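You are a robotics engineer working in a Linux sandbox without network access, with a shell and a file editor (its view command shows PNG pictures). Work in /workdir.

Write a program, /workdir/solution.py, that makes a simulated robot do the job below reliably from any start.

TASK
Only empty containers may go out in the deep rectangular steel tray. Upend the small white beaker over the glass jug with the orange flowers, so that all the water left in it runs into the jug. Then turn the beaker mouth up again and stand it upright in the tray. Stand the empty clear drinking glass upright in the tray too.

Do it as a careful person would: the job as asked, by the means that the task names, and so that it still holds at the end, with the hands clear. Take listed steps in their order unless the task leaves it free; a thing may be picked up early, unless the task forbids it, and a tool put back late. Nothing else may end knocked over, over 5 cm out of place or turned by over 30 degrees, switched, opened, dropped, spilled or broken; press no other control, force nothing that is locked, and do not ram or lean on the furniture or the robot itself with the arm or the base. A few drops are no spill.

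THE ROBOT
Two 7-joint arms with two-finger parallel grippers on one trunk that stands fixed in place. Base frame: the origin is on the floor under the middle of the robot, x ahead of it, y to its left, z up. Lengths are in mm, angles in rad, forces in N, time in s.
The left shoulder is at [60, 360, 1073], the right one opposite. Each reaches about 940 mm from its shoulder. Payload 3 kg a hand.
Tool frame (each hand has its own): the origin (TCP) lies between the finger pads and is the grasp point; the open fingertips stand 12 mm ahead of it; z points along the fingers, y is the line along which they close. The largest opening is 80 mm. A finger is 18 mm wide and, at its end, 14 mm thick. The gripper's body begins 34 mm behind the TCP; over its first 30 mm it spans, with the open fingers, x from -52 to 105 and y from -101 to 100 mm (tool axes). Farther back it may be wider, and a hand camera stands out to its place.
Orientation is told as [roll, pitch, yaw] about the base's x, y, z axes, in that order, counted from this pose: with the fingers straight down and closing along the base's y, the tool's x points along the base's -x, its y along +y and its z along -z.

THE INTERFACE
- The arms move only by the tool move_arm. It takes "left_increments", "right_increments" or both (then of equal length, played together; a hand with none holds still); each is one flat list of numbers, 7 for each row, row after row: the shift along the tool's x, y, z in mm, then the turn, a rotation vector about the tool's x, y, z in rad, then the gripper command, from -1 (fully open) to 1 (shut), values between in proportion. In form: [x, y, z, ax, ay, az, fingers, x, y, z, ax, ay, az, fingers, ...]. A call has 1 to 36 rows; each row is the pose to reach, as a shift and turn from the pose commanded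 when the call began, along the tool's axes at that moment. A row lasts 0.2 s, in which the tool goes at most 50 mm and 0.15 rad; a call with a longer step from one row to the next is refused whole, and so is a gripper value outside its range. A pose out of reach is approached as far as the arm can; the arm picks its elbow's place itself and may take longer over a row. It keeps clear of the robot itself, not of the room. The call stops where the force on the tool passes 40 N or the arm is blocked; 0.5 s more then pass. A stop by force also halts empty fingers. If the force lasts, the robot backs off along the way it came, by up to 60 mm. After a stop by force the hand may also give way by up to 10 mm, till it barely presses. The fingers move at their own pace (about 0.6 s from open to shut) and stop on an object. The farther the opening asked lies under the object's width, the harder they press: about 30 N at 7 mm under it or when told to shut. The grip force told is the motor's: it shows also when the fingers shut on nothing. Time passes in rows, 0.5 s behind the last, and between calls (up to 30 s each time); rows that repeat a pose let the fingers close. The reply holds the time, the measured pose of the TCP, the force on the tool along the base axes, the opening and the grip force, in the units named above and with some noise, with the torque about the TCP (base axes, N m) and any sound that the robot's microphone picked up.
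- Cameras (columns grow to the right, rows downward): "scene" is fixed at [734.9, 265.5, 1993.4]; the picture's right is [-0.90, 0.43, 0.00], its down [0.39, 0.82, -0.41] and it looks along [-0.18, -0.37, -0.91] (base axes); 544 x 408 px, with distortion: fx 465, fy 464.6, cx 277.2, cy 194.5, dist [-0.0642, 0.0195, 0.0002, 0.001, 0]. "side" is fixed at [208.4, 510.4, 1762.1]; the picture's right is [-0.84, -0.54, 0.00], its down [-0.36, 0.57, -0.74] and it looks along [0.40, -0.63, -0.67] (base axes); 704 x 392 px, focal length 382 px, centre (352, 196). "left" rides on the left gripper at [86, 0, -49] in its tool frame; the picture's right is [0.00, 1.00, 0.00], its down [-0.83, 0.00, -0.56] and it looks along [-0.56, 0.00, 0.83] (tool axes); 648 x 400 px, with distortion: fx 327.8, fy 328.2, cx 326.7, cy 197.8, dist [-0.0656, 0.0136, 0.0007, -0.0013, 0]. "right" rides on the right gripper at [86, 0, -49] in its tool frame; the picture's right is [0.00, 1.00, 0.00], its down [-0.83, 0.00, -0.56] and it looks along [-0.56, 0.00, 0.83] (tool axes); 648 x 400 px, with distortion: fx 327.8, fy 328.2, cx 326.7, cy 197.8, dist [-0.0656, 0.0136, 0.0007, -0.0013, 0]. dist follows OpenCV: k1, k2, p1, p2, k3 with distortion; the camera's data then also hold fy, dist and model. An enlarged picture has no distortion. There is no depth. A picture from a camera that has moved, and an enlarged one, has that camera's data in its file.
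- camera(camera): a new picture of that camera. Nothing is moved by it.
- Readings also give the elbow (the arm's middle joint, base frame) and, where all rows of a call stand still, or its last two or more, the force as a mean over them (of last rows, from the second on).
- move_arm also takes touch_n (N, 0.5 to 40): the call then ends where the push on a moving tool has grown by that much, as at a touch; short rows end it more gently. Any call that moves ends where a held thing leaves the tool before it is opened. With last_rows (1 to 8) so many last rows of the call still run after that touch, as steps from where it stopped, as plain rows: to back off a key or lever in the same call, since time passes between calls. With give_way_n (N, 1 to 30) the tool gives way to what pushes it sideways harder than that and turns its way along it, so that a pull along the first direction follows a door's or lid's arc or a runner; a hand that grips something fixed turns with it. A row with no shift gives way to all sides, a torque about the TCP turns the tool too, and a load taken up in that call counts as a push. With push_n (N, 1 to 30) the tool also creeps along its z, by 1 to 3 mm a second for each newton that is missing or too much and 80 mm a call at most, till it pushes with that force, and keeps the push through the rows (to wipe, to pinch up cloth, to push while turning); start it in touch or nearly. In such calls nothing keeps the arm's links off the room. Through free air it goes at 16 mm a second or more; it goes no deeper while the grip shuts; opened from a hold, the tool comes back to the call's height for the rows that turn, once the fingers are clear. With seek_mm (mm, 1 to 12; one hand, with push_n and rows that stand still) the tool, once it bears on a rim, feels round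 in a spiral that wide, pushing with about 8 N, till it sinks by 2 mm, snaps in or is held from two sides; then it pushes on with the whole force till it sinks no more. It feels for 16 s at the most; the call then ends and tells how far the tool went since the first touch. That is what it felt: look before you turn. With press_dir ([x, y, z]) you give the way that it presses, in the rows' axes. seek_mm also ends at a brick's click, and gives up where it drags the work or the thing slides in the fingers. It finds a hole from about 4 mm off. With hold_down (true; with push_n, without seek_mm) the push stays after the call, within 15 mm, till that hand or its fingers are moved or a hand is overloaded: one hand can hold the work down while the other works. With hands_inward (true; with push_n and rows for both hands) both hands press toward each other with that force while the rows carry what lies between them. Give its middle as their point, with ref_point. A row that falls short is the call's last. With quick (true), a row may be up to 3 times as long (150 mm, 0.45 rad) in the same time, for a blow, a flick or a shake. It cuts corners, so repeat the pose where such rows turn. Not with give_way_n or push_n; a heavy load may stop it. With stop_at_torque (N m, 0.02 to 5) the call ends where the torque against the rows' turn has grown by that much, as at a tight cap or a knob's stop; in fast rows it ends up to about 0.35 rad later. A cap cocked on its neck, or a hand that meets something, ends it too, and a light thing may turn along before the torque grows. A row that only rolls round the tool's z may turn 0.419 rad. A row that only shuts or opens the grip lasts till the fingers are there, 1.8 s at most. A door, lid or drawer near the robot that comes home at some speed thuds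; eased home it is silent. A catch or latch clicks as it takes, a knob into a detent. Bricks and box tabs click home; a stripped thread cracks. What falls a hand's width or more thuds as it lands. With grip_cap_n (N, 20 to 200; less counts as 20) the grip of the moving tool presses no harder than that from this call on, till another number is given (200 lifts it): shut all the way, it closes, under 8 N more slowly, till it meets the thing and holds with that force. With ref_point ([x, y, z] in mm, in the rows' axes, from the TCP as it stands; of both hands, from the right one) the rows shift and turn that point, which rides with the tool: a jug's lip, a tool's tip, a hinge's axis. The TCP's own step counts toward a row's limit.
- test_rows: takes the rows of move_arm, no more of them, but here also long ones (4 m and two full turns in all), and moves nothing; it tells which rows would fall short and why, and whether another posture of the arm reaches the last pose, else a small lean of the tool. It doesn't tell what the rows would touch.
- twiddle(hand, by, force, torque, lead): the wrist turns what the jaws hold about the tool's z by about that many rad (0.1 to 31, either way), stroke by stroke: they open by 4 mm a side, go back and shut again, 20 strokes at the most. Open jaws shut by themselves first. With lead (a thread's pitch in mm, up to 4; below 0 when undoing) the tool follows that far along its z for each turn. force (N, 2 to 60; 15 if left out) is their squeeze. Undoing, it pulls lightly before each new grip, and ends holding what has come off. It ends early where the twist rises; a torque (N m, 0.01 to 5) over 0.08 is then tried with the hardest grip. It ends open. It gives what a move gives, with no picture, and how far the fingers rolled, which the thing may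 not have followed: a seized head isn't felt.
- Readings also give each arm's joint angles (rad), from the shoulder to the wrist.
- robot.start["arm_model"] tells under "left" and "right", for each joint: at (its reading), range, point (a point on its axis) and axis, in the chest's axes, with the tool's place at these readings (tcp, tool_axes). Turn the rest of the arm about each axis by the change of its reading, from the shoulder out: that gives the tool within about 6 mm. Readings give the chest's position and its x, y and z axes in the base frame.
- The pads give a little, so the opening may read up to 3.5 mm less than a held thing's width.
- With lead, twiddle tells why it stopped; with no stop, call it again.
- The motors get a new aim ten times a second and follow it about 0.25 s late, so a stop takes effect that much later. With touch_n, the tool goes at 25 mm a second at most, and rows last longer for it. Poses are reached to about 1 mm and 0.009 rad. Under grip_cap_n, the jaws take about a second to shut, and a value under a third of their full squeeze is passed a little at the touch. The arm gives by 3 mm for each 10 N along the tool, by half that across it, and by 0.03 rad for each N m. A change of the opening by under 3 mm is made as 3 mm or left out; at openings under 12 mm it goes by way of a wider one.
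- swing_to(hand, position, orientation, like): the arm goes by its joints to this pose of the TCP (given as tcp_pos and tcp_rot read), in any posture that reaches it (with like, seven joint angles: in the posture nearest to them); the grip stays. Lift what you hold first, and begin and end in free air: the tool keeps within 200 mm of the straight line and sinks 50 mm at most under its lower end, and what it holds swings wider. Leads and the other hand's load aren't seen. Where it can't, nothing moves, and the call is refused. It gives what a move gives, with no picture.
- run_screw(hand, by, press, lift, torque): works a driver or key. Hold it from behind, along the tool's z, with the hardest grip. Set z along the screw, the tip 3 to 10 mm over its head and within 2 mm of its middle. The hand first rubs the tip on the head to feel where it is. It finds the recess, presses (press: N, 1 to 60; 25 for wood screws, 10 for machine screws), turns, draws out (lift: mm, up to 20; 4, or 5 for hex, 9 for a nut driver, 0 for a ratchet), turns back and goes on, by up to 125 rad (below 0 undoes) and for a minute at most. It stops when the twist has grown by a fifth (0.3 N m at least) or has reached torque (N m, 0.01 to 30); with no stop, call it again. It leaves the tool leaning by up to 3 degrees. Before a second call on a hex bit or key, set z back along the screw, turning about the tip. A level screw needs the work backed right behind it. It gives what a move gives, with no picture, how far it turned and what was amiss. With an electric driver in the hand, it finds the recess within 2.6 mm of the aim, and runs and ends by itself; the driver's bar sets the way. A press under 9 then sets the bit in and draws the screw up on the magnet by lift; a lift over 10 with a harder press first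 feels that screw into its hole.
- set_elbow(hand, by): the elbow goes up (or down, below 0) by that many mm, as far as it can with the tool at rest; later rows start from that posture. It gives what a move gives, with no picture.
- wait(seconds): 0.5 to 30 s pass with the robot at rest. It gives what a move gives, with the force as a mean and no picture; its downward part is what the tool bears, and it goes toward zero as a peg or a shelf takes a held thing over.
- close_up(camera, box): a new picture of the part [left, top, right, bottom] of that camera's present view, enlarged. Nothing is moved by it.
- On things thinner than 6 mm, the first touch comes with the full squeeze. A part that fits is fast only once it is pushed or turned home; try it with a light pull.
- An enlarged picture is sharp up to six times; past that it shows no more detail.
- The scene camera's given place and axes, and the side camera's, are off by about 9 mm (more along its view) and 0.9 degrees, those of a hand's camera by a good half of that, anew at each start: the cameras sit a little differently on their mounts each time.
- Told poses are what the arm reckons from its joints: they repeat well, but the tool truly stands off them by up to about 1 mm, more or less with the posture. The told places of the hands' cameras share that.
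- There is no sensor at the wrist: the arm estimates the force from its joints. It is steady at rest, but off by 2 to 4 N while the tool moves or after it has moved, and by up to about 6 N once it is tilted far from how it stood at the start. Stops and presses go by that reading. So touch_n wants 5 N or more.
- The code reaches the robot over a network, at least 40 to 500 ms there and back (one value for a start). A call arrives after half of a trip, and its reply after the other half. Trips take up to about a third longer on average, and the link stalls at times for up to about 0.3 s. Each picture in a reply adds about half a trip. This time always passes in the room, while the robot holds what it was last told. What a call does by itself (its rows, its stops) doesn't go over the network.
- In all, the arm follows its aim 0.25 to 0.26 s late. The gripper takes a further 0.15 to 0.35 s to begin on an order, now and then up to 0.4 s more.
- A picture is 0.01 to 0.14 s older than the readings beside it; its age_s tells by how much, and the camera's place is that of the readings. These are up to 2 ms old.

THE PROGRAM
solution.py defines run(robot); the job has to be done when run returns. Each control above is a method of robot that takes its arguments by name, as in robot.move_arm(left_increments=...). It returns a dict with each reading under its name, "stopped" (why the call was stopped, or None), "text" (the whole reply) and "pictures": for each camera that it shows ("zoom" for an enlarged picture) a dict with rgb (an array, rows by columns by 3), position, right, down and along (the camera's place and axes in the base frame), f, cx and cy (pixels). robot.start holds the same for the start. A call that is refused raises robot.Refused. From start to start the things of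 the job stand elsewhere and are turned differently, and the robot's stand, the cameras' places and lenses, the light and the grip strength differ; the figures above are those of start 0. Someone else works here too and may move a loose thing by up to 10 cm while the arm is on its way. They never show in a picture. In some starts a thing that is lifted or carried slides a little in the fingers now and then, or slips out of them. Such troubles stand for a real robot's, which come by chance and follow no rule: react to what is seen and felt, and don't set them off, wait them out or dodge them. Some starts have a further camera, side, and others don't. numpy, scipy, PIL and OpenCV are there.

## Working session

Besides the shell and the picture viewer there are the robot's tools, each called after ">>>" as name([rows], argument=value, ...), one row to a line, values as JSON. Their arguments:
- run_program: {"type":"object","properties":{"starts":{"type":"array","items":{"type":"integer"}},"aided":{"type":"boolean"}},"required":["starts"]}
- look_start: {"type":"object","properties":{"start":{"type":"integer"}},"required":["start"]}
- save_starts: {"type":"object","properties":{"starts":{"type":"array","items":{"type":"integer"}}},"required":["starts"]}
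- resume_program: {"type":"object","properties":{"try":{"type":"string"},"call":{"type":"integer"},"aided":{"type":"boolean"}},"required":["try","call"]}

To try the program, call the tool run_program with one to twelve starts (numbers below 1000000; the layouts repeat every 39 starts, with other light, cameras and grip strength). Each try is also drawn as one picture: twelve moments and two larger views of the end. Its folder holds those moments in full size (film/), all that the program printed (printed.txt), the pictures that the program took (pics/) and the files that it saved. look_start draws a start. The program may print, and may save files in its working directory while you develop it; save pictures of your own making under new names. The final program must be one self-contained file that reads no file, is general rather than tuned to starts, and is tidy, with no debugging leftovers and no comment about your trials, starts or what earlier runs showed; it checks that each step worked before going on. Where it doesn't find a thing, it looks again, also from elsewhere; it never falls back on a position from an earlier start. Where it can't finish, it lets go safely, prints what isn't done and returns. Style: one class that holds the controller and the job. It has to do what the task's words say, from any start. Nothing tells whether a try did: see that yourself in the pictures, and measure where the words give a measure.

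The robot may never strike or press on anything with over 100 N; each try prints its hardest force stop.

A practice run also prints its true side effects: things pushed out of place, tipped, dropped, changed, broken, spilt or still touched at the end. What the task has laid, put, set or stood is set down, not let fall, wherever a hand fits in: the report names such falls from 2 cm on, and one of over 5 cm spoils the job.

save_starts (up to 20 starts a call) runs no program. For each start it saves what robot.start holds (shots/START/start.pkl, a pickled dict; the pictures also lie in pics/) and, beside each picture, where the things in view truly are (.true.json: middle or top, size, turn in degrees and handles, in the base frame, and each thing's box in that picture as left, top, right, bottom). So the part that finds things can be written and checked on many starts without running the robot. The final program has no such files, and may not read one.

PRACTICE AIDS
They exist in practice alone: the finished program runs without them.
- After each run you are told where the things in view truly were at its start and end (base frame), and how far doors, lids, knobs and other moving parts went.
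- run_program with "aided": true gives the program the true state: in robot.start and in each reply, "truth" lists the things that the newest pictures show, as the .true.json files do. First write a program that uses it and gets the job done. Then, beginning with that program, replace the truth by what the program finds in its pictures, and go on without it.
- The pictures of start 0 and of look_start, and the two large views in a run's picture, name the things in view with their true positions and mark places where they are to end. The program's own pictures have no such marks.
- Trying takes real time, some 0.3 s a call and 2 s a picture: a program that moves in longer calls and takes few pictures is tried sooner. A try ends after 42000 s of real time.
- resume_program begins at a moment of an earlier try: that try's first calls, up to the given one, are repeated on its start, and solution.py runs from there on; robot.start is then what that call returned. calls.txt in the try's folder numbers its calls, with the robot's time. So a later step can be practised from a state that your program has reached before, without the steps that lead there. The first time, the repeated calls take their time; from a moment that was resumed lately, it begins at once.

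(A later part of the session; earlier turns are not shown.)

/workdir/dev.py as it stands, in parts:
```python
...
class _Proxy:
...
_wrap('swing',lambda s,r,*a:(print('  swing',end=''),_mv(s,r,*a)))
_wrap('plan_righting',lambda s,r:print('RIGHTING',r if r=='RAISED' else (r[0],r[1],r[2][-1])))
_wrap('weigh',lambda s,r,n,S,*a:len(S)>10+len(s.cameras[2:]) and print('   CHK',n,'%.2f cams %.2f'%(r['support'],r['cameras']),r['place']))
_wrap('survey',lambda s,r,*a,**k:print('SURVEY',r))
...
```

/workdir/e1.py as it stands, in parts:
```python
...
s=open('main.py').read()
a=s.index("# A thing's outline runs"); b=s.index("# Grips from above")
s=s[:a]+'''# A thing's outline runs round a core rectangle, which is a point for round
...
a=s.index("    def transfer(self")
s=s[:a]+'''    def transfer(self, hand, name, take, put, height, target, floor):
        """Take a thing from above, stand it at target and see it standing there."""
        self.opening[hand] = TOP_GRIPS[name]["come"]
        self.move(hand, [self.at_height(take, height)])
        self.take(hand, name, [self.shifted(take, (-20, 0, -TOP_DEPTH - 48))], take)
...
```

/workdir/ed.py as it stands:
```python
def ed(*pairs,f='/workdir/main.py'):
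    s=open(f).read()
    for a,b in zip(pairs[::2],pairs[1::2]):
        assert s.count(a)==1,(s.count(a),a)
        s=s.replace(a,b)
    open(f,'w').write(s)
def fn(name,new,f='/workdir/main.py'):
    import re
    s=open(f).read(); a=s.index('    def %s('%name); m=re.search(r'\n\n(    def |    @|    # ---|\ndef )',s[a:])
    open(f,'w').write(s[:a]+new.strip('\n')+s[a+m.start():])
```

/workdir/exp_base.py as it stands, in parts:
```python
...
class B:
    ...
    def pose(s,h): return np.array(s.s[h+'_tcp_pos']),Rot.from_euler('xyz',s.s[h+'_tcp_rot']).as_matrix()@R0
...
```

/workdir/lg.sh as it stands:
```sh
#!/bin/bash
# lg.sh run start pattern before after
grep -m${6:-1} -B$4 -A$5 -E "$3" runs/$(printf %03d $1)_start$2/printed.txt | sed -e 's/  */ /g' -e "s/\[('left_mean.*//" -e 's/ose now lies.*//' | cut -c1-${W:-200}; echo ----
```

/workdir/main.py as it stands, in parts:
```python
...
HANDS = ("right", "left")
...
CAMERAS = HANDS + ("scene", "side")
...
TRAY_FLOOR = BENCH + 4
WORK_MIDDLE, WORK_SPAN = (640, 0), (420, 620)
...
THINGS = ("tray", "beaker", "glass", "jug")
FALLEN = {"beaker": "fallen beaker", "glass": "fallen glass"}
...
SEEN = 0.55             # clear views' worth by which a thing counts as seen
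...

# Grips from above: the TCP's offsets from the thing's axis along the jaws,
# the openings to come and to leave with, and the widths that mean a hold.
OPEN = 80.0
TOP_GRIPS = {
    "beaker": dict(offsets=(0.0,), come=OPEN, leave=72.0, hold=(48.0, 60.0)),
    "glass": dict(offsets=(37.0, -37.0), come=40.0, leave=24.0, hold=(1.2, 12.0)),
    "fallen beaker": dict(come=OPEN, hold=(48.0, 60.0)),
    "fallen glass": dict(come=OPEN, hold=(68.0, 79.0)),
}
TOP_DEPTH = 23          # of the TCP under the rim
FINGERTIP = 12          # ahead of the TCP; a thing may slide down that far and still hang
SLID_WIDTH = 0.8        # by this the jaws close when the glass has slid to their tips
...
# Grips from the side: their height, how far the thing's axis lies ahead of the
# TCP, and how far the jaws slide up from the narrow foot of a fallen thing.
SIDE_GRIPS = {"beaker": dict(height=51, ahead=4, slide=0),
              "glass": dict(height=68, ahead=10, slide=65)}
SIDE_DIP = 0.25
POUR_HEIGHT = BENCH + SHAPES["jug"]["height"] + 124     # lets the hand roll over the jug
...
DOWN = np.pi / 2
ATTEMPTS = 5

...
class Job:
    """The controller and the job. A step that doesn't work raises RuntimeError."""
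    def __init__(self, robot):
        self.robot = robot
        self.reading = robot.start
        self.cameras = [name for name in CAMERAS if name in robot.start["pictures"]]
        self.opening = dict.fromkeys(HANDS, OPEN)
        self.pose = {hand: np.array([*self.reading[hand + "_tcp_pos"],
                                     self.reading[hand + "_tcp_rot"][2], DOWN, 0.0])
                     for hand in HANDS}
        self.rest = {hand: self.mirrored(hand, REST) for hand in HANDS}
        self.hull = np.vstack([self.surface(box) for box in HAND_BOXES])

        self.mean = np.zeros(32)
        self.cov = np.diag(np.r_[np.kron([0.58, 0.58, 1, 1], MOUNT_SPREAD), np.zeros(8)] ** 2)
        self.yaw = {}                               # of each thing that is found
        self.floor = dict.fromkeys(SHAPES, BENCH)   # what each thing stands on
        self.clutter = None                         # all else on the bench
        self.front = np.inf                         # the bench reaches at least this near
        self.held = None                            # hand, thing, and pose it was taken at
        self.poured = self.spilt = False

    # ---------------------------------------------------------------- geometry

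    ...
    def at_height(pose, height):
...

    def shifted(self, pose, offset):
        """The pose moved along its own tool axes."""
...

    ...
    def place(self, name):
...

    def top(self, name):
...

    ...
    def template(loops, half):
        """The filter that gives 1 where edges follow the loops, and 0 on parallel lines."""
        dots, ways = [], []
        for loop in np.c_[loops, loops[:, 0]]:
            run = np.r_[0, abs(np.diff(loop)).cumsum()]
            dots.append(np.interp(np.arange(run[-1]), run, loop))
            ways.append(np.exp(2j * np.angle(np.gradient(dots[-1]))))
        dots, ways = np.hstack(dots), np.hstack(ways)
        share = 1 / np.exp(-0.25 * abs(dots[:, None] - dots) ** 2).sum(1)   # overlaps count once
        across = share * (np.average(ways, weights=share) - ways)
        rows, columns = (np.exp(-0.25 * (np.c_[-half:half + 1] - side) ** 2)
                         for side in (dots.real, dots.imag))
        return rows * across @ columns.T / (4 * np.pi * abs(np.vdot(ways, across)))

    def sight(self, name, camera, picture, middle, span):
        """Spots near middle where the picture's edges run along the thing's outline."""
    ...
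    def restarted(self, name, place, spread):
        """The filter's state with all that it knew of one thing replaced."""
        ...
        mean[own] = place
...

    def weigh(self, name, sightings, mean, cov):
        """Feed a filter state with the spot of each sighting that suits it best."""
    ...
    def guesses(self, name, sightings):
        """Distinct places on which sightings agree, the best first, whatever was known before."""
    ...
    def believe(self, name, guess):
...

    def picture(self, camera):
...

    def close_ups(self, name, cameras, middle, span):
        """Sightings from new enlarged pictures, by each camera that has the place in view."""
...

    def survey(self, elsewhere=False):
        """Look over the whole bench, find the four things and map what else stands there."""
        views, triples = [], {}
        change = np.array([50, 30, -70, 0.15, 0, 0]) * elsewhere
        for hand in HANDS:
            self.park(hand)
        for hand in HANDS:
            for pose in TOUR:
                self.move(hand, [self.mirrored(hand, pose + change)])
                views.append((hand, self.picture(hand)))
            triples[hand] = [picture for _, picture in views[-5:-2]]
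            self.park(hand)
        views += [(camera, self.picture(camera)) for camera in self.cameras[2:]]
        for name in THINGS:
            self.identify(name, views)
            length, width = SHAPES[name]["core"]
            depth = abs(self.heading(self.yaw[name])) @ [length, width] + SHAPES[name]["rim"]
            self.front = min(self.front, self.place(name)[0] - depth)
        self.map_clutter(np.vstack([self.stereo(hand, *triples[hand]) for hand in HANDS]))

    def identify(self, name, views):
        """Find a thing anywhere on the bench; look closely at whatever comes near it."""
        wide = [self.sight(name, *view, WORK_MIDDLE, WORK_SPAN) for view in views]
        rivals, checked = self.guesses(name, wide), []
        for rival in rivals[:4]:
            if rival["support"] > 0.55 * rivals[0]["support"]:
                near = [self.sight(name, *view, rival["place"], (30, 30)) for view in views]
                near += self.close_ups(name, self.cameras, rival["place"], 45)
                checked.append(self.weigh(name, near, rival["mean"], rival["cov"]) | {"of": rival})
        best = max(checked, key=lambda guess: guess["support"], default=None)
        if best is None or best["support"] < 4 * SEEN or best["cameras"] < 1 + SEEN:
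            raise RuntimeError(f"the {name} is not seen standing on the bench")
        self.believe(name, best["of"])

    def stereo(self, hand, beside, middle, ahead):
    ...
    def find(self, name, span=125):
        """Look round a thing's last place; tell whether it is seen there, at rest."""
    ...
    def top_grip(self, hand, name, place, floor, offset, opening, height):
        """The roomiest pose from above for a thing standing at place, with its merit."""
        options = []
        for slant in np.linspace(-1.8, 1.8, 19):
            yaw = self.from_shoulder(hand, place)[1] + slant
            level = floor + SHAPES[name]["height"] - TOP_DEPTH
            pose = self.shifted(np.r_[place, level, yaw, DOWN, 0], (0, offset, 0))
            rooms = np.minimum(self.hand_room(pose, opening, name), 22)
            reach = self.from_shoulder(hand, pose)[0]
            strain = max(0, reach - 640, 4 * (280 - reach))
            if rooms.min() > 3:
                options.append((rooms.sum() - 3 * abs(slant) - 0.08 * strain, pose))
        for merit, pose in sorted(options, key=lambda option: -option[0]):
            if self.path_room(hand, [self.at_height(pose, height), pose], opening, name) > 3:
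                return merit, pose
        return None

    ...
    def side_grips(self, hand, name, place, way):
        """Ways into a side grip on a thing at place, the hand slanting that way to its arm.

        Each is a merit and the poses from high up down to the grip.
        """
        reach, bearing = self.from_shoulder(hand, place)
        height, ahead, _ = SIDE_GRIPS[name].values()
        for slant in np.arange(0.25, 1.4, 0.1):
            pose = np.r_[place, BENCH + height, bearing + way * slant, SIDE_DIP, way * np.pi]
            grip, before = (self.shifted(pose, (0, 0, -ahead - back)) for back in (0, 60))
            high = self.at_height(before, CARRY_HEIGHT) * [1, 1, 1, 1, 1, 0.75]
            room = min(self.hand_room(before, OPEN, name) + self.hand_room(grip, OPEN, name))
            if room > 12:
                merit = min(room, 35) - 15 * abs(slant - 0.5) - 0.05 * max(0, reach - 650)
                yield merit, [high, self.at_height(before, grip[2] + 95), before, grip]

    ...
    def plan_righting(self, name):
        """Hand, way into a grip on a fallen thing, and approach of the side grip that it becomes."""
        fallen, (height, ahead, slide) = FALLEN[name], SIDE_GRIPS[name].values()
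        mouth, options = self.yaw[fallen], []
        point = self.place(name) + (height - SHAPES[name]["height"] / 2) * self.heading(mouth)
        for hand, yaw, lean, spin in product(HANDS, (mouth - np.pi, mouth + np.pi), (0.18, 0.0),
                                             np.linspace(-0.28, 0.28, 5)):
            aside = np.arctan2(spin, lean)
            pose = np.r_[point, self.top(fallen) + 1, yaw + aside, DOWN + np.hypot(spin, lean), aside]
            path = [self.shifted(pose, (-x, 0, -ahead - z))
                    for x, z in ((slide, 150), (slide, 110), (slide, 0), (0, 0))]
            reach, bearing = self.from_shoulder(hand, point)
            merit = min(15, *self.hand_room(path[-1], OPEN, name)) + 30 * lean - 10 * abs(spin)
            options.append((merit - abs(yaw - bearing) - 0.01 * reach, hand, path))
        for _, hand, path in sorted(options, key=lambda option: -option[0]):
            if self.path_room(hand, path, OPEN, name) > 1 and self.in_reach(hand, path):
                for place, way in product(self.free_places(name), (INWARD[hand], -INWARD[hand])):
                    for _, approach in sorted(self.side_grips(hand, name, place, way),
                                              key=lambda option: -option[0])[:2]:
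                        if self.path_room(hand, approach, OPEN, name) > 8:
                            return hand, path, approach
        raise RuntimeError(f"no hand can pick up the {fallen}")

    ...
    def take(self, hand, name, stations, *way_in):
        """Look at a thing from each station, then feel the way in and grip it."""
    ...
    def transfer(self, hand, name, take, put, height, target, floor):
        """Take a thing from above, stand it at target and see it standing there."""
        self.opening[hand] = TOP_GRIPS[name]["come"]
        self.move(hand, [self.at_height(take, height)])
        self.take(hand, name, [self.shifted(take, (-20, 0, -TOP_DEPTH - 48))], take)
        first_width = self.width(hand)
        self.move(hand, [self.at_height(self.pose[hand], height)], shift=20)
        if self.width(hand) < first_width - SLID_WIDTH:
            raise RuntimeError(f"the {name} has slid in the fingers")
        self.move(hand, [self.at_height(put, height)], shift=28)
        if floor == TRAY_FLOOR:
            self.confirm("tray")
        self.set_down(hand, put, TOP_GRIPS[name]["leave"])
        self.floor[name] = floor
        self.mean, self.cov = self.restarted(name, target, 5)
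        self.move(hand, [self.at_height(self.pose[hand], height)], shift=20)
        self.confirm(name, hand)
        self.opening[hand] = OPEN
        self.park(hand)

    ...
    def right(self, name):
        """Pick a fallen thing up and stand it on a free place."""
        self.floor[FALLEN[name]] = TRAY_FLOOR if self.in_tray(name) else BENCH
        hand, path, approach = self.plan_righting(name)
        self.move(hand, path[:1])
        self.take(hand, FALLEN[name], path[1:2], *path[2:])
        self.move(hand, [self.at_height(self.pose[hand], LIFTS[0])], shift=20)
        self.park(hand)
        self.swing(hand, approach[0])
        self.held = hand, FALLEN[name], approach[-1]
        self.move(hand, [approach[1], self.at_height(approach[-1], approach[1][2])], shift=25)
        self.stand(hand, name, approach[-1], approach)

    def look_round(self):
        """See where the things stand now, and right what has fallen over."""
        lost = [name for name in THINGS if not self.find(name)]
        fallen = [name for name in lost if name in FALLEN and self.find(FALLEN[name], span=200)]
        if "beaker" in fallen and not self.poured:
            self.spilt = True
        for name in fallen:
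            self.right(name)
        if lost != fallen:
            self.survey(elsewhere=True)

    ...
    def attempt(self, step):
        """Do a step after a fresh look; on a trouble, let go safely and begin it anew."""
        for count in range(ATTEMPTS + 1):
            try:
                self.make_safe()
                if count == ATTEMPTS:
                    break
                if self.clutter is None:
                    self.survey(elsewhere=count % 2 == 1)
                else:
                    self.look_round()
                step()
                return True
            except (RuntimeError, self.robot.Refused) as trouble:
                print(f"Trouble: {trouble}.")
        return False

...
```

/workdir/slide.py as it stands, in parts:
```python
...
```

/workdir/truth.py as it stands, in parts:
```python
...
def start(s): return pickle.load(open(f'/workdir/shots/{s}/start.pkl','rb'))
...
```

```bash
cd /workdir && python - <<'E'
from ed import *
ed('np.interp(np.arange(run[-1]), run, loop)','np.interp(np.arange(0, run[-1], 2), run, loop)',
'ATTEMPTS = 5','ATTEMPTS = 6',
'''        for name in THINGS:
            self.identify(name, views)
            length''','''        fallen = [name for name in THINGS if self.locate(name, views) != name]
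        for name in THINGS:
            length''',
'''for hand in HANDS]))

    def identify''','''for hand in HANDS]))
        return fallen

    def locate(self, name, views):
        """Find a thing standing anywhere, or fallen near its last place; give its shape's name."""
        if self.identify(name, views, [self.sight(name, *view, WORK_MIDDLE, WORK_SPAN) for view in views]):
            return name
        if name in FALLEN and name in self.yaw:
            tiles = self.place(name) + list(product((-160, 0, 160), repeat=2))
            scan = [sighting for tile in tiles
                    for sighting in self.close_ups(FALLEN[name], self.cameras, tile, 85)]
            if self.identify(FALLEN[name], views, scan):
                return FALLEN[name]
        raise RuntimeError(f"the {name} is not seen on the bench")

    def identify''',
'''    def survey(self, elsewhere=False):
        """Look over the whole bench, find the four things and map what else stands there."""
''','''    def survey(self, elsewhere):
        """Look over the whole bench, find the four things and map the rest; list what has fallen."""
''',
'''                self.held = None
                raise RuntimeError(f"the {name} is not in the fingers")
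''','''                self.held = None
                self.mean, self.cov = self.restarted(name, self.pose[hand][:2], 2)
                raise RuntimeError(f"the {name} is not in the fingers")
''',
'''                if self.clutter is None:
                    self.survey(elsewhere=count % 2 == 1)
                else:
                    self.look_round()
''','''                self.look_round(count)
''',
'''        hand, path, approach = self.plan_righting(name)
''','''        if not self.find(FALLEN[name], span=60):
            raise RuntimeError(f"the {FALLEN[name]} is not seen at rest")
        hand, path, approach = self.plan_righting(name)
''')
fn('identify','''
    def identify(self, name, views, sightings):
        """Look closely at whatever the sightings suggest; tell whether the thing is among it."""
        rivals, checked = self.guesses(name, sightings), []
        for rival in rivals[:4]:
            if rival["support"] > 0.55 * rivals[0]["support"]:
                near = [self.sight(name, *view, rival["place"], (30, 30)) for view in views]
                near += self.close_ups(name, self.cameras, rival["place"], 45)
                checked.append(self.weigh(name, near, rival["mean"], rival["cov"]) | {"of": rival})
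        best = max(checked, key=lambda guess: guess["support"], default=None)
        if best is None or best["support"] < 4 * SEEN or best["cameras"] < 1 + SEEN:
            return False
        self.believe(name, best["of"])
        return True
''')
fn('look_round','''
    def look_round(self, troubles):
        """See where the things stand now, the more fully the more has gone wrong; right what fell."""
        if self.clutter is None or troubles > 2 or not all(map(self.find, THINGS)):
            for name in self.survey(elsewhere=troubles % 2):
                self.spilt |= name == "beaker" and not self.poured
                self.right(name)
''')
E
sed -i "s/(r\[0\],r\[1\],r\[2\]\[-1\])/(r[0],r[1][-1],r[2][-1])/" dev.py
cat > devres.py <<'E'

def run(robot):
    r=_Proxy(robot); r.start=dict(robot.start); r.start['pictures']={c:r.camera(camera=c)['pictures'][c] for c in CAMERAS[:3]}
    j=Job(r); j.poured=True
    j.mean,j.cov=j.restarted(LOST,LAST,5); j.yaw[LOST]=0
    if LOST=='glass': j.floor['beaker']=TRAY_FLOOR
    j.run(); print(' '*3000)
E
(cat main.py dev.py devres.py; echo "LOST,LAST='glass',(601,374)") > solution.py; python -c "import solution"; sed -n 104,122p runs/019_start77/calls.txt | tr '\n' ';'
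```

```text
104 229.3 s test_rows;105 232.5 s move_arm;106 233.9 s move_arm;107 234.3 s close_up;108 235.8 s move_arm;109 238.6 s move_arm;110 240.3 s move_arm;111 242.5 s move_arm;112 246.0 s move_arm;113 247.1 s swing_to;114 249.2 s move_arm;115 249.5 s close_up;116 250.5 s close_up;117 251.6 s close_up;118 252.7 s close_up;119 253.3 s close_up;120 253.8 s close_up;121 254.4 s close_up;122 254.9 s close_up;
```

>>> resume_program(try="019_start77", call=114, aided=true)

```text
start 77: the program crashed; ended at 459 s after 80 calls; force stops 0; side effects: tumbler tipped; tumbler was dropped, not set down; picture: runs/020_start77/film.png
truly, at the start (base frame, mm): beaker of detergent middle [524.0, -35.0, 978.0], turned -3.0 degrees; glass jug middle [899.0, -20.0, 1023.0], turned 91.0 degrees; wash tray top [700.0, 20.0, 944.0], turned -90.0 degrees; tumbler middle [598.0, 411.0, 986.0], turned -121.0 degrees
truly, at the end (base frame, mm): beaker of detergent middle [698.0, -33.0, 982.0], turned 52.0 degrees; glass jug middle [899.0, -20.0, 1023.0], turned 91.0 degrees; wash tray top [700.0, 20.0, 944.0], turned -90.0 degrees; tumbler middle [574.0, 299.0, 978.0], turned 175.0 degrees
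truly, parts that move: degreaser spray trigger turns from 0 (shut) to 20 (open) degrees: -0 at the start, -0 to -0 on the way, -0 at the end
 0.56 cams 0.78 [528.1  295.95]
   CHK fallen glass 0.10 cams 0.11 [362.3  404.47]
   CHK fallen glass 0.10 cams 0.10 [361.66 358.66]
   CHK fallen glass 0.09 cams 0.80 [811.87 452.93]
   CHK fallen glass 0.66 cams 0.94 [818.34 468.26]
   CHK fallen glass 0.42 cams 0.53 [815.19 545.23]
   CHK fallen glass 0.21 cams 0.27 [817.64 541.77]
   CHK fallen glass 0.84 cams 0.90 [832.85 467.41]
   CHK fallen glass 0.13 cams 0.13 [453.83 362.83]
   CHK fallen glass 0.10 cams 0.10 [452.83 355.83]
   CHK fallen glass 0.07 cams 0.07 [443.83 408.83]
   CHK fallen glass 0.06 cams 0.06 [436.83 421.83]
   CHK fallen glass 0.05 cams 0.05 [448.83 417.83]
   CHK fallen glass 0.09 cams 0.09 [455.02 557.02]
   CHK fallen glass 0.08 cams 0.08 [445.02 465.02]
   CHK fallen glass 0.05 cams 0.05 [456.02 464.02]
   CHK fallen glass 0.05 cams 0.05 [445.02 484.02]
   CHK fallen glass 0.03 cams 0.03 [445.02 511.02]
   CHK fallen glass 0.09 cams 0.10 [366.36 139.07]
   CHK fallen glass 0.01 cams 0.01 [596.81 455.81]
   gs fallen glass 24 [(2.81, 571, 293), (1.19, 818, 454), (1.0, 818, 385)]
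   CHK fallen glass 5.75 cams 3.00 [573.92 295.98]
BEL fallen glass sup 2.81 [571.7  293.73] err [-2.3  -5.27] yaw -102
   gs jug 11 [(3.02, 899, 2), (1.25, 974, -99), (1.24, 800, -184)]
   CHK jug 4.99 cams 3.00 [899.09   2.36]
BEL jug sup 3.02 [899.06   2.52] err [ 0.48 -1.47] yaw 0
SURVEY ['glass']
   gs fallen glass ri,le,sc, [(2.73, 572, 297), (0.38, 556, 284), (0.34, 544, 304)]
BEL fallen glass sup 2.43 [572.07 295.21] err [-1.93 -3.79] yaw -102
Traceback (most recent call last):
  File "solution.py", line 1029, in run
    j.run(); print(' '*3000)
    ~~~~~^^
  File "solution.py", line 961, in run
    while undone and self.attempt(steps[undone[0]]):
                     ~~~~~~~~~~~~^^^^^^^^^^^^^^^^^^
  File "solution.py", line 948, in attempt
    self.look_round(count)
    ~~~~~~~~~~~~~~~^^^^^^^
  File "solution.py", line 896, in look_round
    self.right(name)
    ~~~~~~~~~~^^^^^^
  File "solution.py", line 881, in right
    hand, path, approach = self.plan_righting(name)
                           ~~~~~~~~~~~~~~~~~~^^^^^^
  File "solution.py", line 1002, in g
    after(s,r,*a,**k); return r
    ~~~~~^^^^^^^^^^^^
TypeError: <lambda>() takes 2 positional arguments but 3 were given
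```

```bash
cd /workdir && sed -i "s/_wrap('plan_righting',lambda s,r:/_wrap('plan_righting',lambda s,r,n:/; s/len(S)>10+len(s.cameras\[2:\]) and/len(S)>10+len(s.cameras[2:]) and a[1][STATE[n],STATE[n]][0,0]<1e4 and/" dev.py && (cat main.py dev.py devres.py; echo "LOST,LAST='glass',(601,374)") > solution.py
```

```text
(no output)
```

>>> resume_program(try="019_start77", call=114, aided=true)

```text
start 77: the program ran to its end; ended at 580 s after 170 calls; force stops 0; side effects: none; picture: runs/021_start77/film.png
truly, at the start (base frame, mm): beaker of detergent middle [524.0, -35.0, 978.0], turned -3.0 degrees; glass jug middle [899.0, -20.0, 1023.0], turned 91.0 degrees; wash tray top [700.0, 20.0, 944.0], turned -90.0 degrees; tumbler middle [598.0, 411.0, 986.0], turned -121.0 degrees
truly, at the end (base frame, mm): beaker of detergent middle [698.0, -33.0, 982.0], turned 52.0 degrees; glass jug middle [899.0, -20.0, 1023.0], turned 91.0 degrees; wash tray top [700.0, 20.0, 944.0], turned -90.0 degrees; tumbler middle [697.0, 62.0, 990.0], turned -88.0 degrees
```

```bash
cd /workdir && W=190 ./lg.sh 21 77 "RIGHTING" 0 30; python -c "
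import cv2;im=cv2.imread('runs/021_start77/film.png');print(im.shape);cv2.imwrite('v/a.png',cv2.resize(im,None,fx=1200/im.shape[1],fy=1200/im.shape[1],interpolation=cv2.INTER_AREA))"
```

```text
RIGHTING ('left', array([568.19, 275.77, 988.84, 1.36, 1.75, 0. ]), array([ 659.8 , 312.27, 1010.47, -0.54, 0.25, -3.14]))
 mv 460 l [ 587.07 364.59 1124.78 1.36 1.75 0. ] e1.0 q [-0.2 -0.07 0.13 2.01 0.19 1.26 1.23] el120,1394 F [-2.6, 0.8, -0.7] w 79.9 
 mv 462 l [ 585.58 357.58 1085.42 1.36 1.75 0. ] e0.9 q [-0.19 -0.05 0.14 2.09 0.2 1.16 1.23] el126,1393 F [-0.3, 1.4, 1.2] w 79.9 
 gs fallen glass le, [(0.64, 575, 300), (0.3, 593, 286)]
BEL fallen glass sup 0.55 [574.62 298.36] err [ 0.62 -0.64] yaw -102
 mv 465 l [ 585.43 349.2 1022.46 1.36 1.75 0. ] e1.1 q [-0.18 0.01 0.15 2.18 0.21 1.01 1.21] el146,1388 F [-1.6, -0.3, 2.1] w 79.9 
 mv 471 l [570.42 278.59 988.84 1.36 1.75 0. ] e0.4 q [-0.1 0.02 0.21 2.27 0.23 0.88 1.33] el149,1387 F [-2.6, 2.9, -0.7] w 79.9 
 mv 473 l [570.42 278.59 988.84 1.36 1.75 0. ] e0.4 q [-0.1 0.02 0.21 2.27 0.23 0.88 1.33] el149,1387 F [-2.2, 2.5, -0.9] w 76.8 
 mv 475 l [ 570.42 278.59 1115. 1.36 1.75 0. ] e0.4 q [-0.1 -0.11 0.19 2.08 0.22 1.2 1.36] el106,1396 F [-0.4, 0.5, -3.8] w 76.5 
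 mv 479 l [ 300. 330. 1430. -0.2 1.57 -0. ] e1.8 q [ 0.19 -0.69 -0.02 1.72 -0.02 2.1 -0.04] el-74,1370 F [-0.3, -0.8, -3.3] w 76.2 
 swing mv 480 l [ 300. 330. 1430. -0.2 1.57 -0. ] e0.7 q [ 0.13 -0.68 0. 1.71 -0. 2.11 -0.07] el-73,1371 F [-0.4, -0.6, -3.7] w 76.2 
 swing mv 484 l [ 609.83 341.98 1260. -0.54 0.25 -2.36] e0.3 q [-0.04 -0.4 0.01 2.34 1.69 0.55 0.49] el12,1396 F [-3.1, 1.7, -1.7] w 76.2 
 mv 487 l [ 659.8 312.27 1105.47 -0.54 0.25 -3.14] e0.6 q [ 0.04 -0.07 -0.03 2.31 2.16 0.62 0.73] el120,1394 F [-4.4, 4.3, -4.9] w 75.8 
 mv 488 l [ 659.8 312.27 1055.47 -0.54 0.25 -3.14] e0.9 q [ 0.03 0.01 -0.04 2.34 2.25 0.7 0.6 ] el146,1388 F [-2.2, 2.9, -2.5] w 75.8 
 mv 494 l [ 660.1 311.3 1012.8 -0.54 0.25 -3.14] e0.0 q [ 0.02 0.1 -0.04 2.35 2.32 0.78 0.51] el172,1380 F [-2.3, 3.1, 0.9] w 75.8 True 
 mv 496 l [ 660.1 311.3 1012.8 -0.54 0.25 -3.14] e1.2 q [ 0.02 0.09 -0.04 2.35 2.32 0.78 0.51] el172,1380 F [-2.8, 3.3, 0.6] w 79.9 
 mv 498 l [ 610.13 341.01 1105.47 -0.54 0.25 -3.14] e1.2 q [ 0. -0.22 -0.06 2.47 2.09 0.67 0.77] el73,1399 F [-2.3, 3.5, -2.4] w 79.9 
 gs glass le, [(1.0, 698, 281), (0.08, 675, 286), (0.03, 685, 358)]
 gs glass le,sc, [(1.95, 697, 280), (0.08, 675, 286), (0.03, 685, 358)]
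 gs glass le,sc,ri, [(2.87, 698, 280), (0.08, 675, 286), (0.07, 724, 273)]
Trouble: the glass is not seen where it was expected.
 mv 502 l [ 610.13 341.01 1260. -0.54 0.25 -3.14] e1.1 q [ 0.02 -0.41 -0.03 2.34 1.68 0.53 1.28] el11,1396 F [-1.9, 2.7, -2.0] w 79.9 
 swing mv 505 l [ 300. 330. 1430. -0.2 1.57 -0. ] e0.7 q [ 0.13 -0.68 -0. 1.72 0. 2.1 -0.08] el-74,1370 F [0.0, -1.3, -0.7] w 79.9 
 gs tray ri,le,sc, [(2.72, 698, 19), (0.6, 657, 20), (0.52, 667, -14)]
BEL tray sup 2.71 [698.52 20.17] err [-1.48 0.17] yaw -90
 gs beaker ri,le,sc, [(2.95, 698, -32), (0.02, 822, 44)]
BEL beaker sup 2.89 [698.96 -32.84] err [0.96 0.16] yaw 0
 gs glass ri,le,sc, [(2.73, 697, 280), (0.23, 739, 288), (0.18, 735, 399)]
BEL glass sup 2.73 [697.37 280.1 ] err [-1.63 -0.9 ] yaw 0
 gs glass ri,le,sc, [(2.77, 697, 280), (0.29, 813, 358), (0.25, 738, 287)]
BEL glass sup 2.76 [697.35 280.27] err [-1.65 -0.73] yaw 0
----
(1000, 1280, 3)
```

View /workdir/v/a.png

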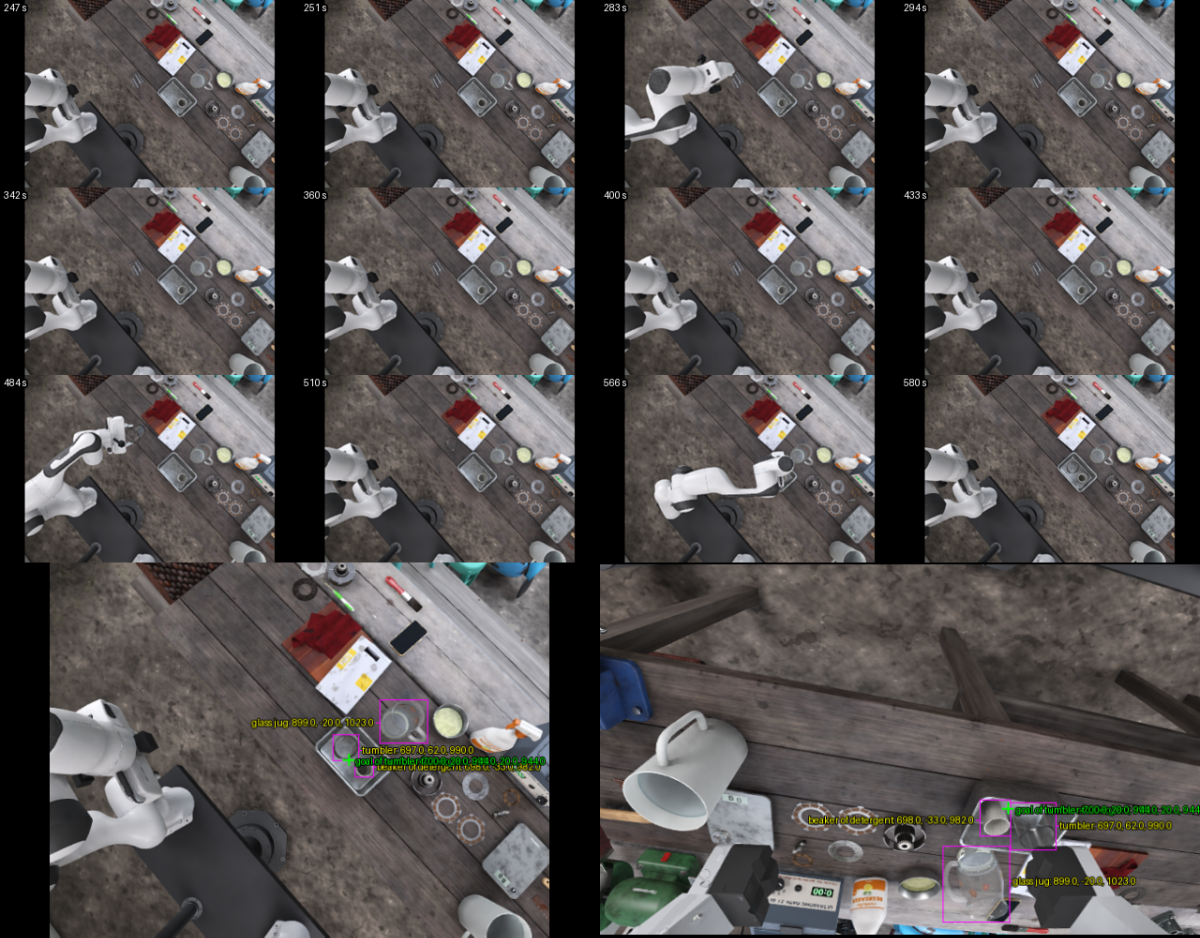

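```bash
cd /workdir && ls runs/021_start77/film | tr '\n' ' '; python - <<'E'
from ed import *
ed('''# TCP, and how far the jaws slide up from the narrow foot of a fallen thing.
SIDE_GRIPS = {"beaker": dict(height=51, ahead=4, slide=0),
              "glass": dict(height=68, ahead=10, slide=65)}
''','''# TCP and, on a fallen thing, how far the hand may lean and slides up from its foot.
SIDE_GRIPS = {"beaker": dict(height=51, ahead=4, lean=0.18, slide=0),
              "glass": dict(height=55, ahead=10, lean=0.1, slide=55)}
''',
'height, ahead, _ = SIDE_GRIPS','height, ahead, _, _ = SIDE_GRIPS',
'fallen, (height, ahead, slide) =','fallen, (height, ahead, most, slide) =',
'(0.18, 0.0),','(most, 0.0),')
E
cat >> devres.py <<'E'
_sd=Job.set_down
def _sd2(s,h,*a):
    s.picture(h); s.picture('side'); s.picture('right' if h=='left' else 'left'); print('HELD',s.pose[h],s.robot.T[LOST]['centre']); _sd(s,h,*a)
Job.set_down=_sd2
E
(cat main.py dev.py devres.py; echo "LOST,LAST='glass',(601,374)") > solution.py
```

```text
00_247s.png 01_251s.png 02_283s.png 03_294s.png 04_342s.png 05_360s.png 06_400s.png 07_433s.png 08_484s.png 09_510s.png 10_566s.png 11_580s.png 
```

>>> resume_program(try="019_start77", call=114, aided=true)

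```text
start 77: the program ran to its end; ended at 565 s after 159 calls; force stops 0; side effects: none; picture: runs/022_start77/film.png
truly, at the start (base frame, mm): beaker of detergent middle [524.0, -35.0, 978.0], turned -3.0 degrees; glass jug middle [899.0, -20.0, 1023.0], turned 91.0 degrees; wash tray top [700.0, 20.0, 944.0], turned -90.0 degrees; tumbler middle [598.0, 411.0, 986.0], turned -121.0 degrees
truly, at the end (base frame, mm): beaker of detergent middle [698.0, -33.0, 982.0], turned 52.0 degrees; glass jug middle [899.0, -20.0, 1023.0], turned 91.0 degrees; wash tray top [700.0, 20.0, 944.0], turned -90.0 degrees; tumbler middle [697.0, 62.0, 990.0], turned -83.0 degrees
```

```bash
cd /workdir && W=190 ./lg.sh 22 77 "RIGHTING" 0 21 | sed 's/ q \[.*\] el/ el/'
```

```text
RIGHTING ('left', array([571.12, 288. , 988.95, 1.34, 1.67, 0. ]), array([660.48, 311.87, 997.47, -0.54, 0.25, -3.14]))
 mv 455 l [ 586.98 355.87 1132.71 1.34 1.67 0. ] e1.2 el116,1395 F [-1.0, 0.9, -0.1] w 79.9 
 mv 456 l [ 586.07 351.98 1092.91 1.34 1.67 0. ] e0.7 el120,1394 F [-1.1, 1.7, 0.5] w 79.9 
 gs fallen glass le, [(0.81, 574, 300), (0.16, 538, 298), (0.14, 618, 282)]
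BEL fallen glass sup 0.72 [574.03 298.57] err [ 0.03 -0.43] yaw -102
 mv 460 l [ 585.7 348.54 1029.23 1.34 1.67 0. ] e0.5 el141,1389 F [-1.2, 0.4, 0.7] w 79.9 
 mv 465 l [572.21 290.78 988.95 1.34 1.67 0. ] e0.6 el147,1388 F [-1.3, 2.6, -0.5] w 79.9 
 mv 467 l [572.21 290.78 988.95 1.34 1.67 0. ] e0.4 el147,1388 F [-1.3, 2.5, -0.4] w 75.1 
 mv 469 l [ 572.21 290.78 1115. 1.34 1.67 0. ] e1.0 el105,1396 F [-1.0, 1.1, -4.0] w 75.1 
 mv 473 l [ 300. 330. 1430. -0.2 1.57 -0. ] e2.3 el-70,1372 F [-0.9, 0.5, -3.7] w 75.1 
 swing mv 474 l [ 300. 330. 1430. -0.2 1.57 -0. ] e0.6 el-73,1371 F [-0.3, 1.0, -2.0] w 75.1 
 swing mv 478 l [ 610.52 341.61 1260. -0.54 0.25 -2.36] e0.5 el12,1396 F [-2.2, 1.2, -2.5] w 75.1 
 mv 481 l [ 660.48 311.87 1092.47 -0.54 0.25 -3.14] e1.3 el126,1393 F [-2.7, 3.7, -4.1] w 75.1 
HELD [ 660.48 311.87 1092.47 -0.54 0.25 -3.14] [673.0, 303.0, 1081.0]
 mv 484 l [ 660.48 311.87 1042.47 -0.54 0.25 -3.14] e1.2 el155,1386 F [-2.9, 2.6, -3.0] w 75.1 
 mv 490 l [ 660.7 311.4 1000.6 -0.54 0.25 -3.14] e0.0 el180,1377 F [-2.9, 2.3, -1.9] w 75.1 True 
 mv 492 l [ 660.6 311.2 1000. -0.54 0.25 -3.14] e0.0 el181,1376 F [-3.3, 2.3, -3.4] w 75.1 True 
 mv 493 l [ 660.6 311.2 1000. -0.54 0.25 -3.14] e0.7 el181,1376 F [-3.2, 2.6, -1.5] w 79.9 
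 mv 495 l [ 610.65 340.94 1092.47 -0.54 0.25 -3.14] e0.8 el80,1399 F [-2.4, 2.9, -2.2] w 79.9 
 gs glass le, [(1.0, 672, 302)]
BEL glass sup 0.96 [672.16 303.32] err [-2.84 1.32] yaw 0
 mv 498 l [ 610.52 341.61 1260. -0.54 0.25 -2.36] e0.3 el12,1396 F [-2.0, 4.0, -2.9] w 79.9 
----
```

```bash
cd /workdir && python - <<'E'
from ed import *
ed('''# Grips from above: the TCP's offsets from the thing's axis along the jaws,
# the openings to come and to leave with, and the widths that mean a hold.
''','''# Grips from above: the TCP's depth under the rim and its offsets from the axis
# along the jaws, the openings to come and to leave with, and the widths that
# mean a hold.
''',
'dict(offsets=(0.0,)','dict(depth=23, offsets=(0.0,)','dict(offsets=(37.0, -37.0)','dict(depth=28, offsets=(36.5, -36.5)',
'TOP_DEPTH = 23          # of the TCP under the rim\n','',
'SHAPES[name]["height"] - TOP_DEPTH','SHAPES[name]["height"] - TOP_GRIPS[name]["depth"]',
'''        self.take(hand, name, [self.shifted(take, (-20, 0, -TOP_DEPTH - 48))], take)
''','''        over_rim = self.at_height(take, self.top(name) + 48)
        self.take(hand, name, [self.shifted(over_rim, (-20, 0, 0))], take)
''')
E
grep -n TOP_DEPTH main.py; (cat main.py dev.py devres.py; echo "LOST,LAST='beaker',(565,-99)") > solution.py; python t3.py > t3.out 2>&1; grep -c . t3.out; grep -E "FAIL|Error" t3.out; grep -o "g . z[0-9]* r[0-9>]* rm [0-9]* [0-9]*" t3.out | awk '{print $NF}' | sort | uniq -c
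```

```text
39
      6 11
     33 12
```

>>> resume_program(try="014_start23", call=206, aided=true)

```text
start 23: the program ran to its end; ended at 545 s after 121 calls; force stops 0; side effects: none; picture: runs/023_start23/film.png
truly, at the start (base frame, mm): beaker of detergent middle [690.0, -19.0, 978.0], turned 134.0 degrees; glass jug middle [837.0, 23.0, 1023.0], turned 171.0 degrees; wash tray top [517.0, 101.0, 944.0], turned 94.0 degrees; tumbler middle [621.0, 316.0, 986.0], turned 34.0 degrees
truly, at the end (base frame, mm): beaker of detergent middle [519.0, 47.0, 982.0], turned 30.0 degrees; glass jug middle [837.0, 23.0, 1023.0], turned 171.0 degrees; wash tray top [517.0, 101.0, 944.0], turned 94.0 degrees; tumbler middle [513.0, 144.0, 990.0], turned 3.0 degrees
truly, parts that move: degreaser spray trigger turns from 0 (shut) to 20 (open) degrees: -0 at the start, -0 to -0 on the way, -0 at the end
```

```bash
cd /workdir && grep -E "fallen|Trouble|RIGHT|Done" runs/023_start23/printed.txt | cut -c1-150 | head; python slide.py 23; awk 'length>100{print FILENAME": "FNR": "length}' main.py | tr '\n' ' '; W=150 ./lg.sh 19 56 "^POUR" 0 24 | grep mv | sed 's/ F \[.*//'
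```

```text
Done: the beaker is emptied and stands in the tray with the glass.
023:23 | B 55.4>55.4 z997 | G 5.0>4.8 z1011
main.py: 277: 101 main.py: 365: 101 main.py: 387: 107 main.py: 417: 102 main.py: 528: 101 main.py: 590: 103 main.py: 591: 102 main.py: 598: 101 main.py: 683: 101 main.py: 690: 102 main.py: 893: 102 main.py: 904: 103  swing mv 102 r [ 573.48 -202.25 1260. 1.34 0.25 2.36] e0.8 q [ 0.02 -0.25 -0.04 2.19 1.4 1.29 0.46] el61,1400
 mv 105 r [ 573.48 -202.25 1086.99 1.34 0.25 3.14] e1.2 q [ 0.02 -0.05 -0.04 2.36 1.52 1.25 0.87] el127,1393
 mv 106 r [ 574.63 -201.08 1006.83 1.34 0.25 3.14] e0.8 q [ 0.02 0.12 -0.04 2.37 1.58 1.25 0.68] el179,1377
 mv 108 r [ 577.82 -187.24 1003.37 1.34 0.25 3.14] e0.8 q [ 0.04 0.13 -0.03 2.35 1.6 1.22 0.69] el183,1375
 mv 110 r [ 587.92 -143.83 991.99 1.34 0.25 3.14] e0.5 q [0.09 0.19 0.02 2.31 1.69 1.16 0.66] el199,1368
 mv 113 r [ 587.92 -143.83 991.99 1.34 0.25 3.14] e0.5 q [0.09 0.19 0.02 2.31 1.7 1.17 0.65] el199,1368
 mv 116 r [ 679.72 -89.14 1260. 0.75 0.25 3.14] e0.9 q [ 0.2 -0.02 0.24 1.93 1.83 0.31 1.22] el130,1390
 mv 120 r [ 897.87 7.39 1230. 0.75 0.25 2.75] e3.2 q [0.39 0.91 0.07 0.77 1.04 0.34 1.6 ] el334,1203
 mv 128 r [ 891.05 14.69 1230. 0.75 0.23 1.18] e1.4 q [0.3 0.89 0.3 0.83 0.86 0.25 0.04] el335,1210
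 mv 133 r [ 872.75 34.26 1230. 0.75 -0.1 0. ] e1.2 q [-0.01 1.2 1.43 0.83 1.02 -0.09 -2.23] el359,1177
 mv 144 r [ 587.92 -143.83 1260. 1.34 0.25 3.14] e0.3 q [-0.02 -0.2 0.12 2.15 1.47 1.19 1.26] el76,1399
 mv 148 r [ 587.92 -143.83 1036.99 1.34 0.25 3.14] e1.3 q [-0. 0.09 0.12 2.32 1.65 1.15 0.76] el171,1380
 mv 154 r [ 588.3 -143.9 992.3 1.34 0.25 3.14] e0.0 q [-0. 0.19 0.12 2.31 1.68 1.14 0.66] el200,1368
 mv 155 r [ 588.3 -143.9 992.3 1.34 0.25 3.14] e0.0 q [-0. 0.19 0.12 2.31 1.68 1.14 0.66] el200,1368
 mv 158 r [ 575.12 -200.52 1086.99 1.34 0.25 3.14] e0.9 q [-0.07 -0.04 0.06 2.36 1.52 1.25 0.86] el128,1392
 mv 160 r [ 573.48 -202.25 1260. 1.34 0.25 2.36] e0.7 q [-0.07 -0.25 0.04 2.19 1.41 1.31 0.46] el61,1400
```

```bash
cd /workdir && grep -E "beaker" runs/023_start23/printed.txt | cut -c1-150 | head -5; head -3 runs/015_start23/calls.txt; wc -l runs/01[0345]_start23/calls.txt runs/023_start23/calls.txt; head -2 runs/023_start23/printed.txt | cut -c1-80; head -2 runs/015_start23/printed.txt | cut -c1-80; grep -n -E "Trouble|RIGHT|fallen" runs/01[45]_start23/printed.txt | cut -c1-140 | head -12;  grep -n -B1 -m1 Trouble runs/010_start23/printed.txt | cut -c1-100; sed -n '100,125p' runs/010_start23/calls.txt | tr '\n' ';'
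```

```text
   gs beaker 11 [(8.14, 455, -124), (1.41, 697, -342), (0.88, 713, -434)]
   CHK beaker 11.09 cams 3.00 [ 455.32 -124.72]
BEL beaker sup 8.14 [ 455.39 -124.6 ] err [-1.61  2.4 ] yaw 0
   gs beaker ri,le,sc, [(2.99, 455, -125)]
BEL beaker sup 2.99 [ 455.33 -125.42] err [-1.67  1.58] yaw 0
1 2.2 s move_arm
2 4.1 s move_arm
3 5.2 s move_arm
  150 runs/010_start23/calls.txt
  466 runs/013_start23/calls.txt
  207 runs/014_start23/calls.txt
  377 runs/015_start23/calls.txt
  327 runs/023_start23/calls.txt
 1527 total
  mv 370 r [ 300.   -330.   1430.      0.2     1.57    0.  ] e1.2 q [ 0.15 -0.68
  swing  mv 371 r [ 300.   -330.   1430.      0.2     1.57    0.  ] e0.4 q [ 0.1
  mv 370 r [ 300.   -330.   1430.      0.2     1.57    0.  ] e0.3 q [ 0.14 -0.68
  swing  mv 370 r [ 300.   -330.   1430.      0.2     1.57    0.  ] e0.2 q [ 0.1
runs/015_start23/printed.txt:33:   gs fallen beaker ri,le,sc,si, [(2.9, 479, -148), (0.35, 606, 77), (0.32, 429, 65)]
runs/015_start23/printed.txt:34:BEL fallen beaker sup 2.90 [ 479.14 -148.71] err [-0.86  1.29] yaw -171
runs/015_start23/printed.txt:35:   gs fallen beaker ri,le,sc,si, [(3.36, 479, -147), (0.09, 513, -22), (0.08, 614, 16)]
runs/015_start23/printed.txt:36:BEL fallen beaker sup 3.34 [ 479.63 -148.11] err [-0.37  1.89] yaw -171
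runs/015_start23/printed.txt:37:RIGHTING ('right', array([ 466.39, -151.57,  971.73,   -0.84,    1.9 ,   -1.  ]), array([ 562.45, -196.07,  
runs/015_start23/printed.txt:40:   gs fallen beaker ri, [(0.79, 485, -146)]
runs/015_start23/printed.txt:41:BEL fallen beaker sup 0.69 [ 482.83 -147.23] err [2.83 2.77] yaw -171
85-  mv 214 r [ 565.8   -98.   1087.8     1.68    1.57    0.  ] e0.0 q [ 0.42  0.06  0.06  1.96 -0. 
86:Trouble: the beaker is not in the fingers.
100 200.6 s close_up;101 200.8 s close_up;102 201.1 s close_up;103 201.4 s close_up;104 201.9 s test_rows;105 205.1 s move_arm;106 206.4 s move_arm;107 206.6 s close_up;108 207.8 s move_arm;109 210.2 s move_arm;110 212.2 s move_arm;111 214.0 s move_arm;112 217.7 s move_arm;113 219.3 s move_arm;114 219.5 s close_up;115 220.2 s close_up;116 221.0 s close_up;117 221.7 s close_up;118 222.6 s close_up;119 222.8 s close_up;120 223.1 s close_up;121 223.4 s close_up;122 223.8 s close_up;123 224.1 s close_up;124 224.3 s close_up;125 224.6 s close_up;
```

>>> resume_program(try="010_start23", call=113, aided=true)

```text
start 23: the program ran to its end; ended at 460 s after 180 calls; force stops 0; side effects: none; picture: runs/024_start23/film.png
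truly, at the start (base frame, mm): beaker of detergent middle [690.0, -19.0, 978.0], turned 134.0 degrees; glass jug middle [837.0, 23.0, 1023.0], turned 171.0 degrees; wash tray top [517.0, 101.0, 944.0], turned 94.0 degrees; tumbler middle [621.0, 316.0, 986.0], turned 34.0 degrees
truly, at the end (base frame, mm): beaker of detergent middle [518.0, 48.0, 982.0], turned -156.0 degrees; glass jug middle [837.0, 23.0, 1023.0], turned 171.0 degrees; wash tray top [517.0, 101.0, 944.0], turned 94.0 degrees; tumbler middle [513.0, 143.0, 990.0], turned 3.0 degrees
truly, parts that move: degreaser spray trigger turns from 0 (shut) to 20 (open) degrees: -0 at the start, -0 to -0 on the way, -0 at the end
```

```bash
cd /workdir && grep -E "fallen|Trouble|RIGHT|Done|CHK beaker" runs/024_start23/printed.txt | cut -c1-170 | head -14; python slide.py 24
```

```text
   CHK beaker 2.32 cams 1.38 [ 700.04 -342.38]
   CHK beaker 2.11 cams 1.00 [ 714.65 -444.07]
   CHK beaker 0.97 cams 0.97 [1013.43 -405.25]
   gs fallen beaker 27 [(2.62, 499, -109), (0.54, 483, -47), (0.18, 605, 76)]
   CHK fallen beaker 9.53 cams 3.00 [ 500.02 -109.9 ]
BEL fallen beaker sup 2.62 [ 499.82 -109.94] err [-2.18  2.06] yaw -170
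   gs fallen beaker ri,le,sc, [(2.43, 499, -109)]
BEL fallen beaker sup 2.42 [ 499.95 -109.5 ] err [-2.05  2.5 ] yaw -170
RIGHTING ('right', array([ 486.86, -112.95,  970.84,   -1.39,    1.85,   -1.57]), array([ 562.41, -122.52,  991.99,    0.89,    0.25,    3.14]))
   gs fallen beaker ri, [(0.78, 502, -111), (0.12, 493, -54)]
BEL fallen beaker sup 0.74 [ 501.62 -110.73] err [-0.38  1.27] yaw -168
Trouble: the fallen beaker is not in the fingers.
Done: the beaker is emptied and stands in the tray with the glass.
024:23 | B 53.8>53.8 z971 | B 55.4>55.4 z997 | G 4.8>4.8 z1011
```

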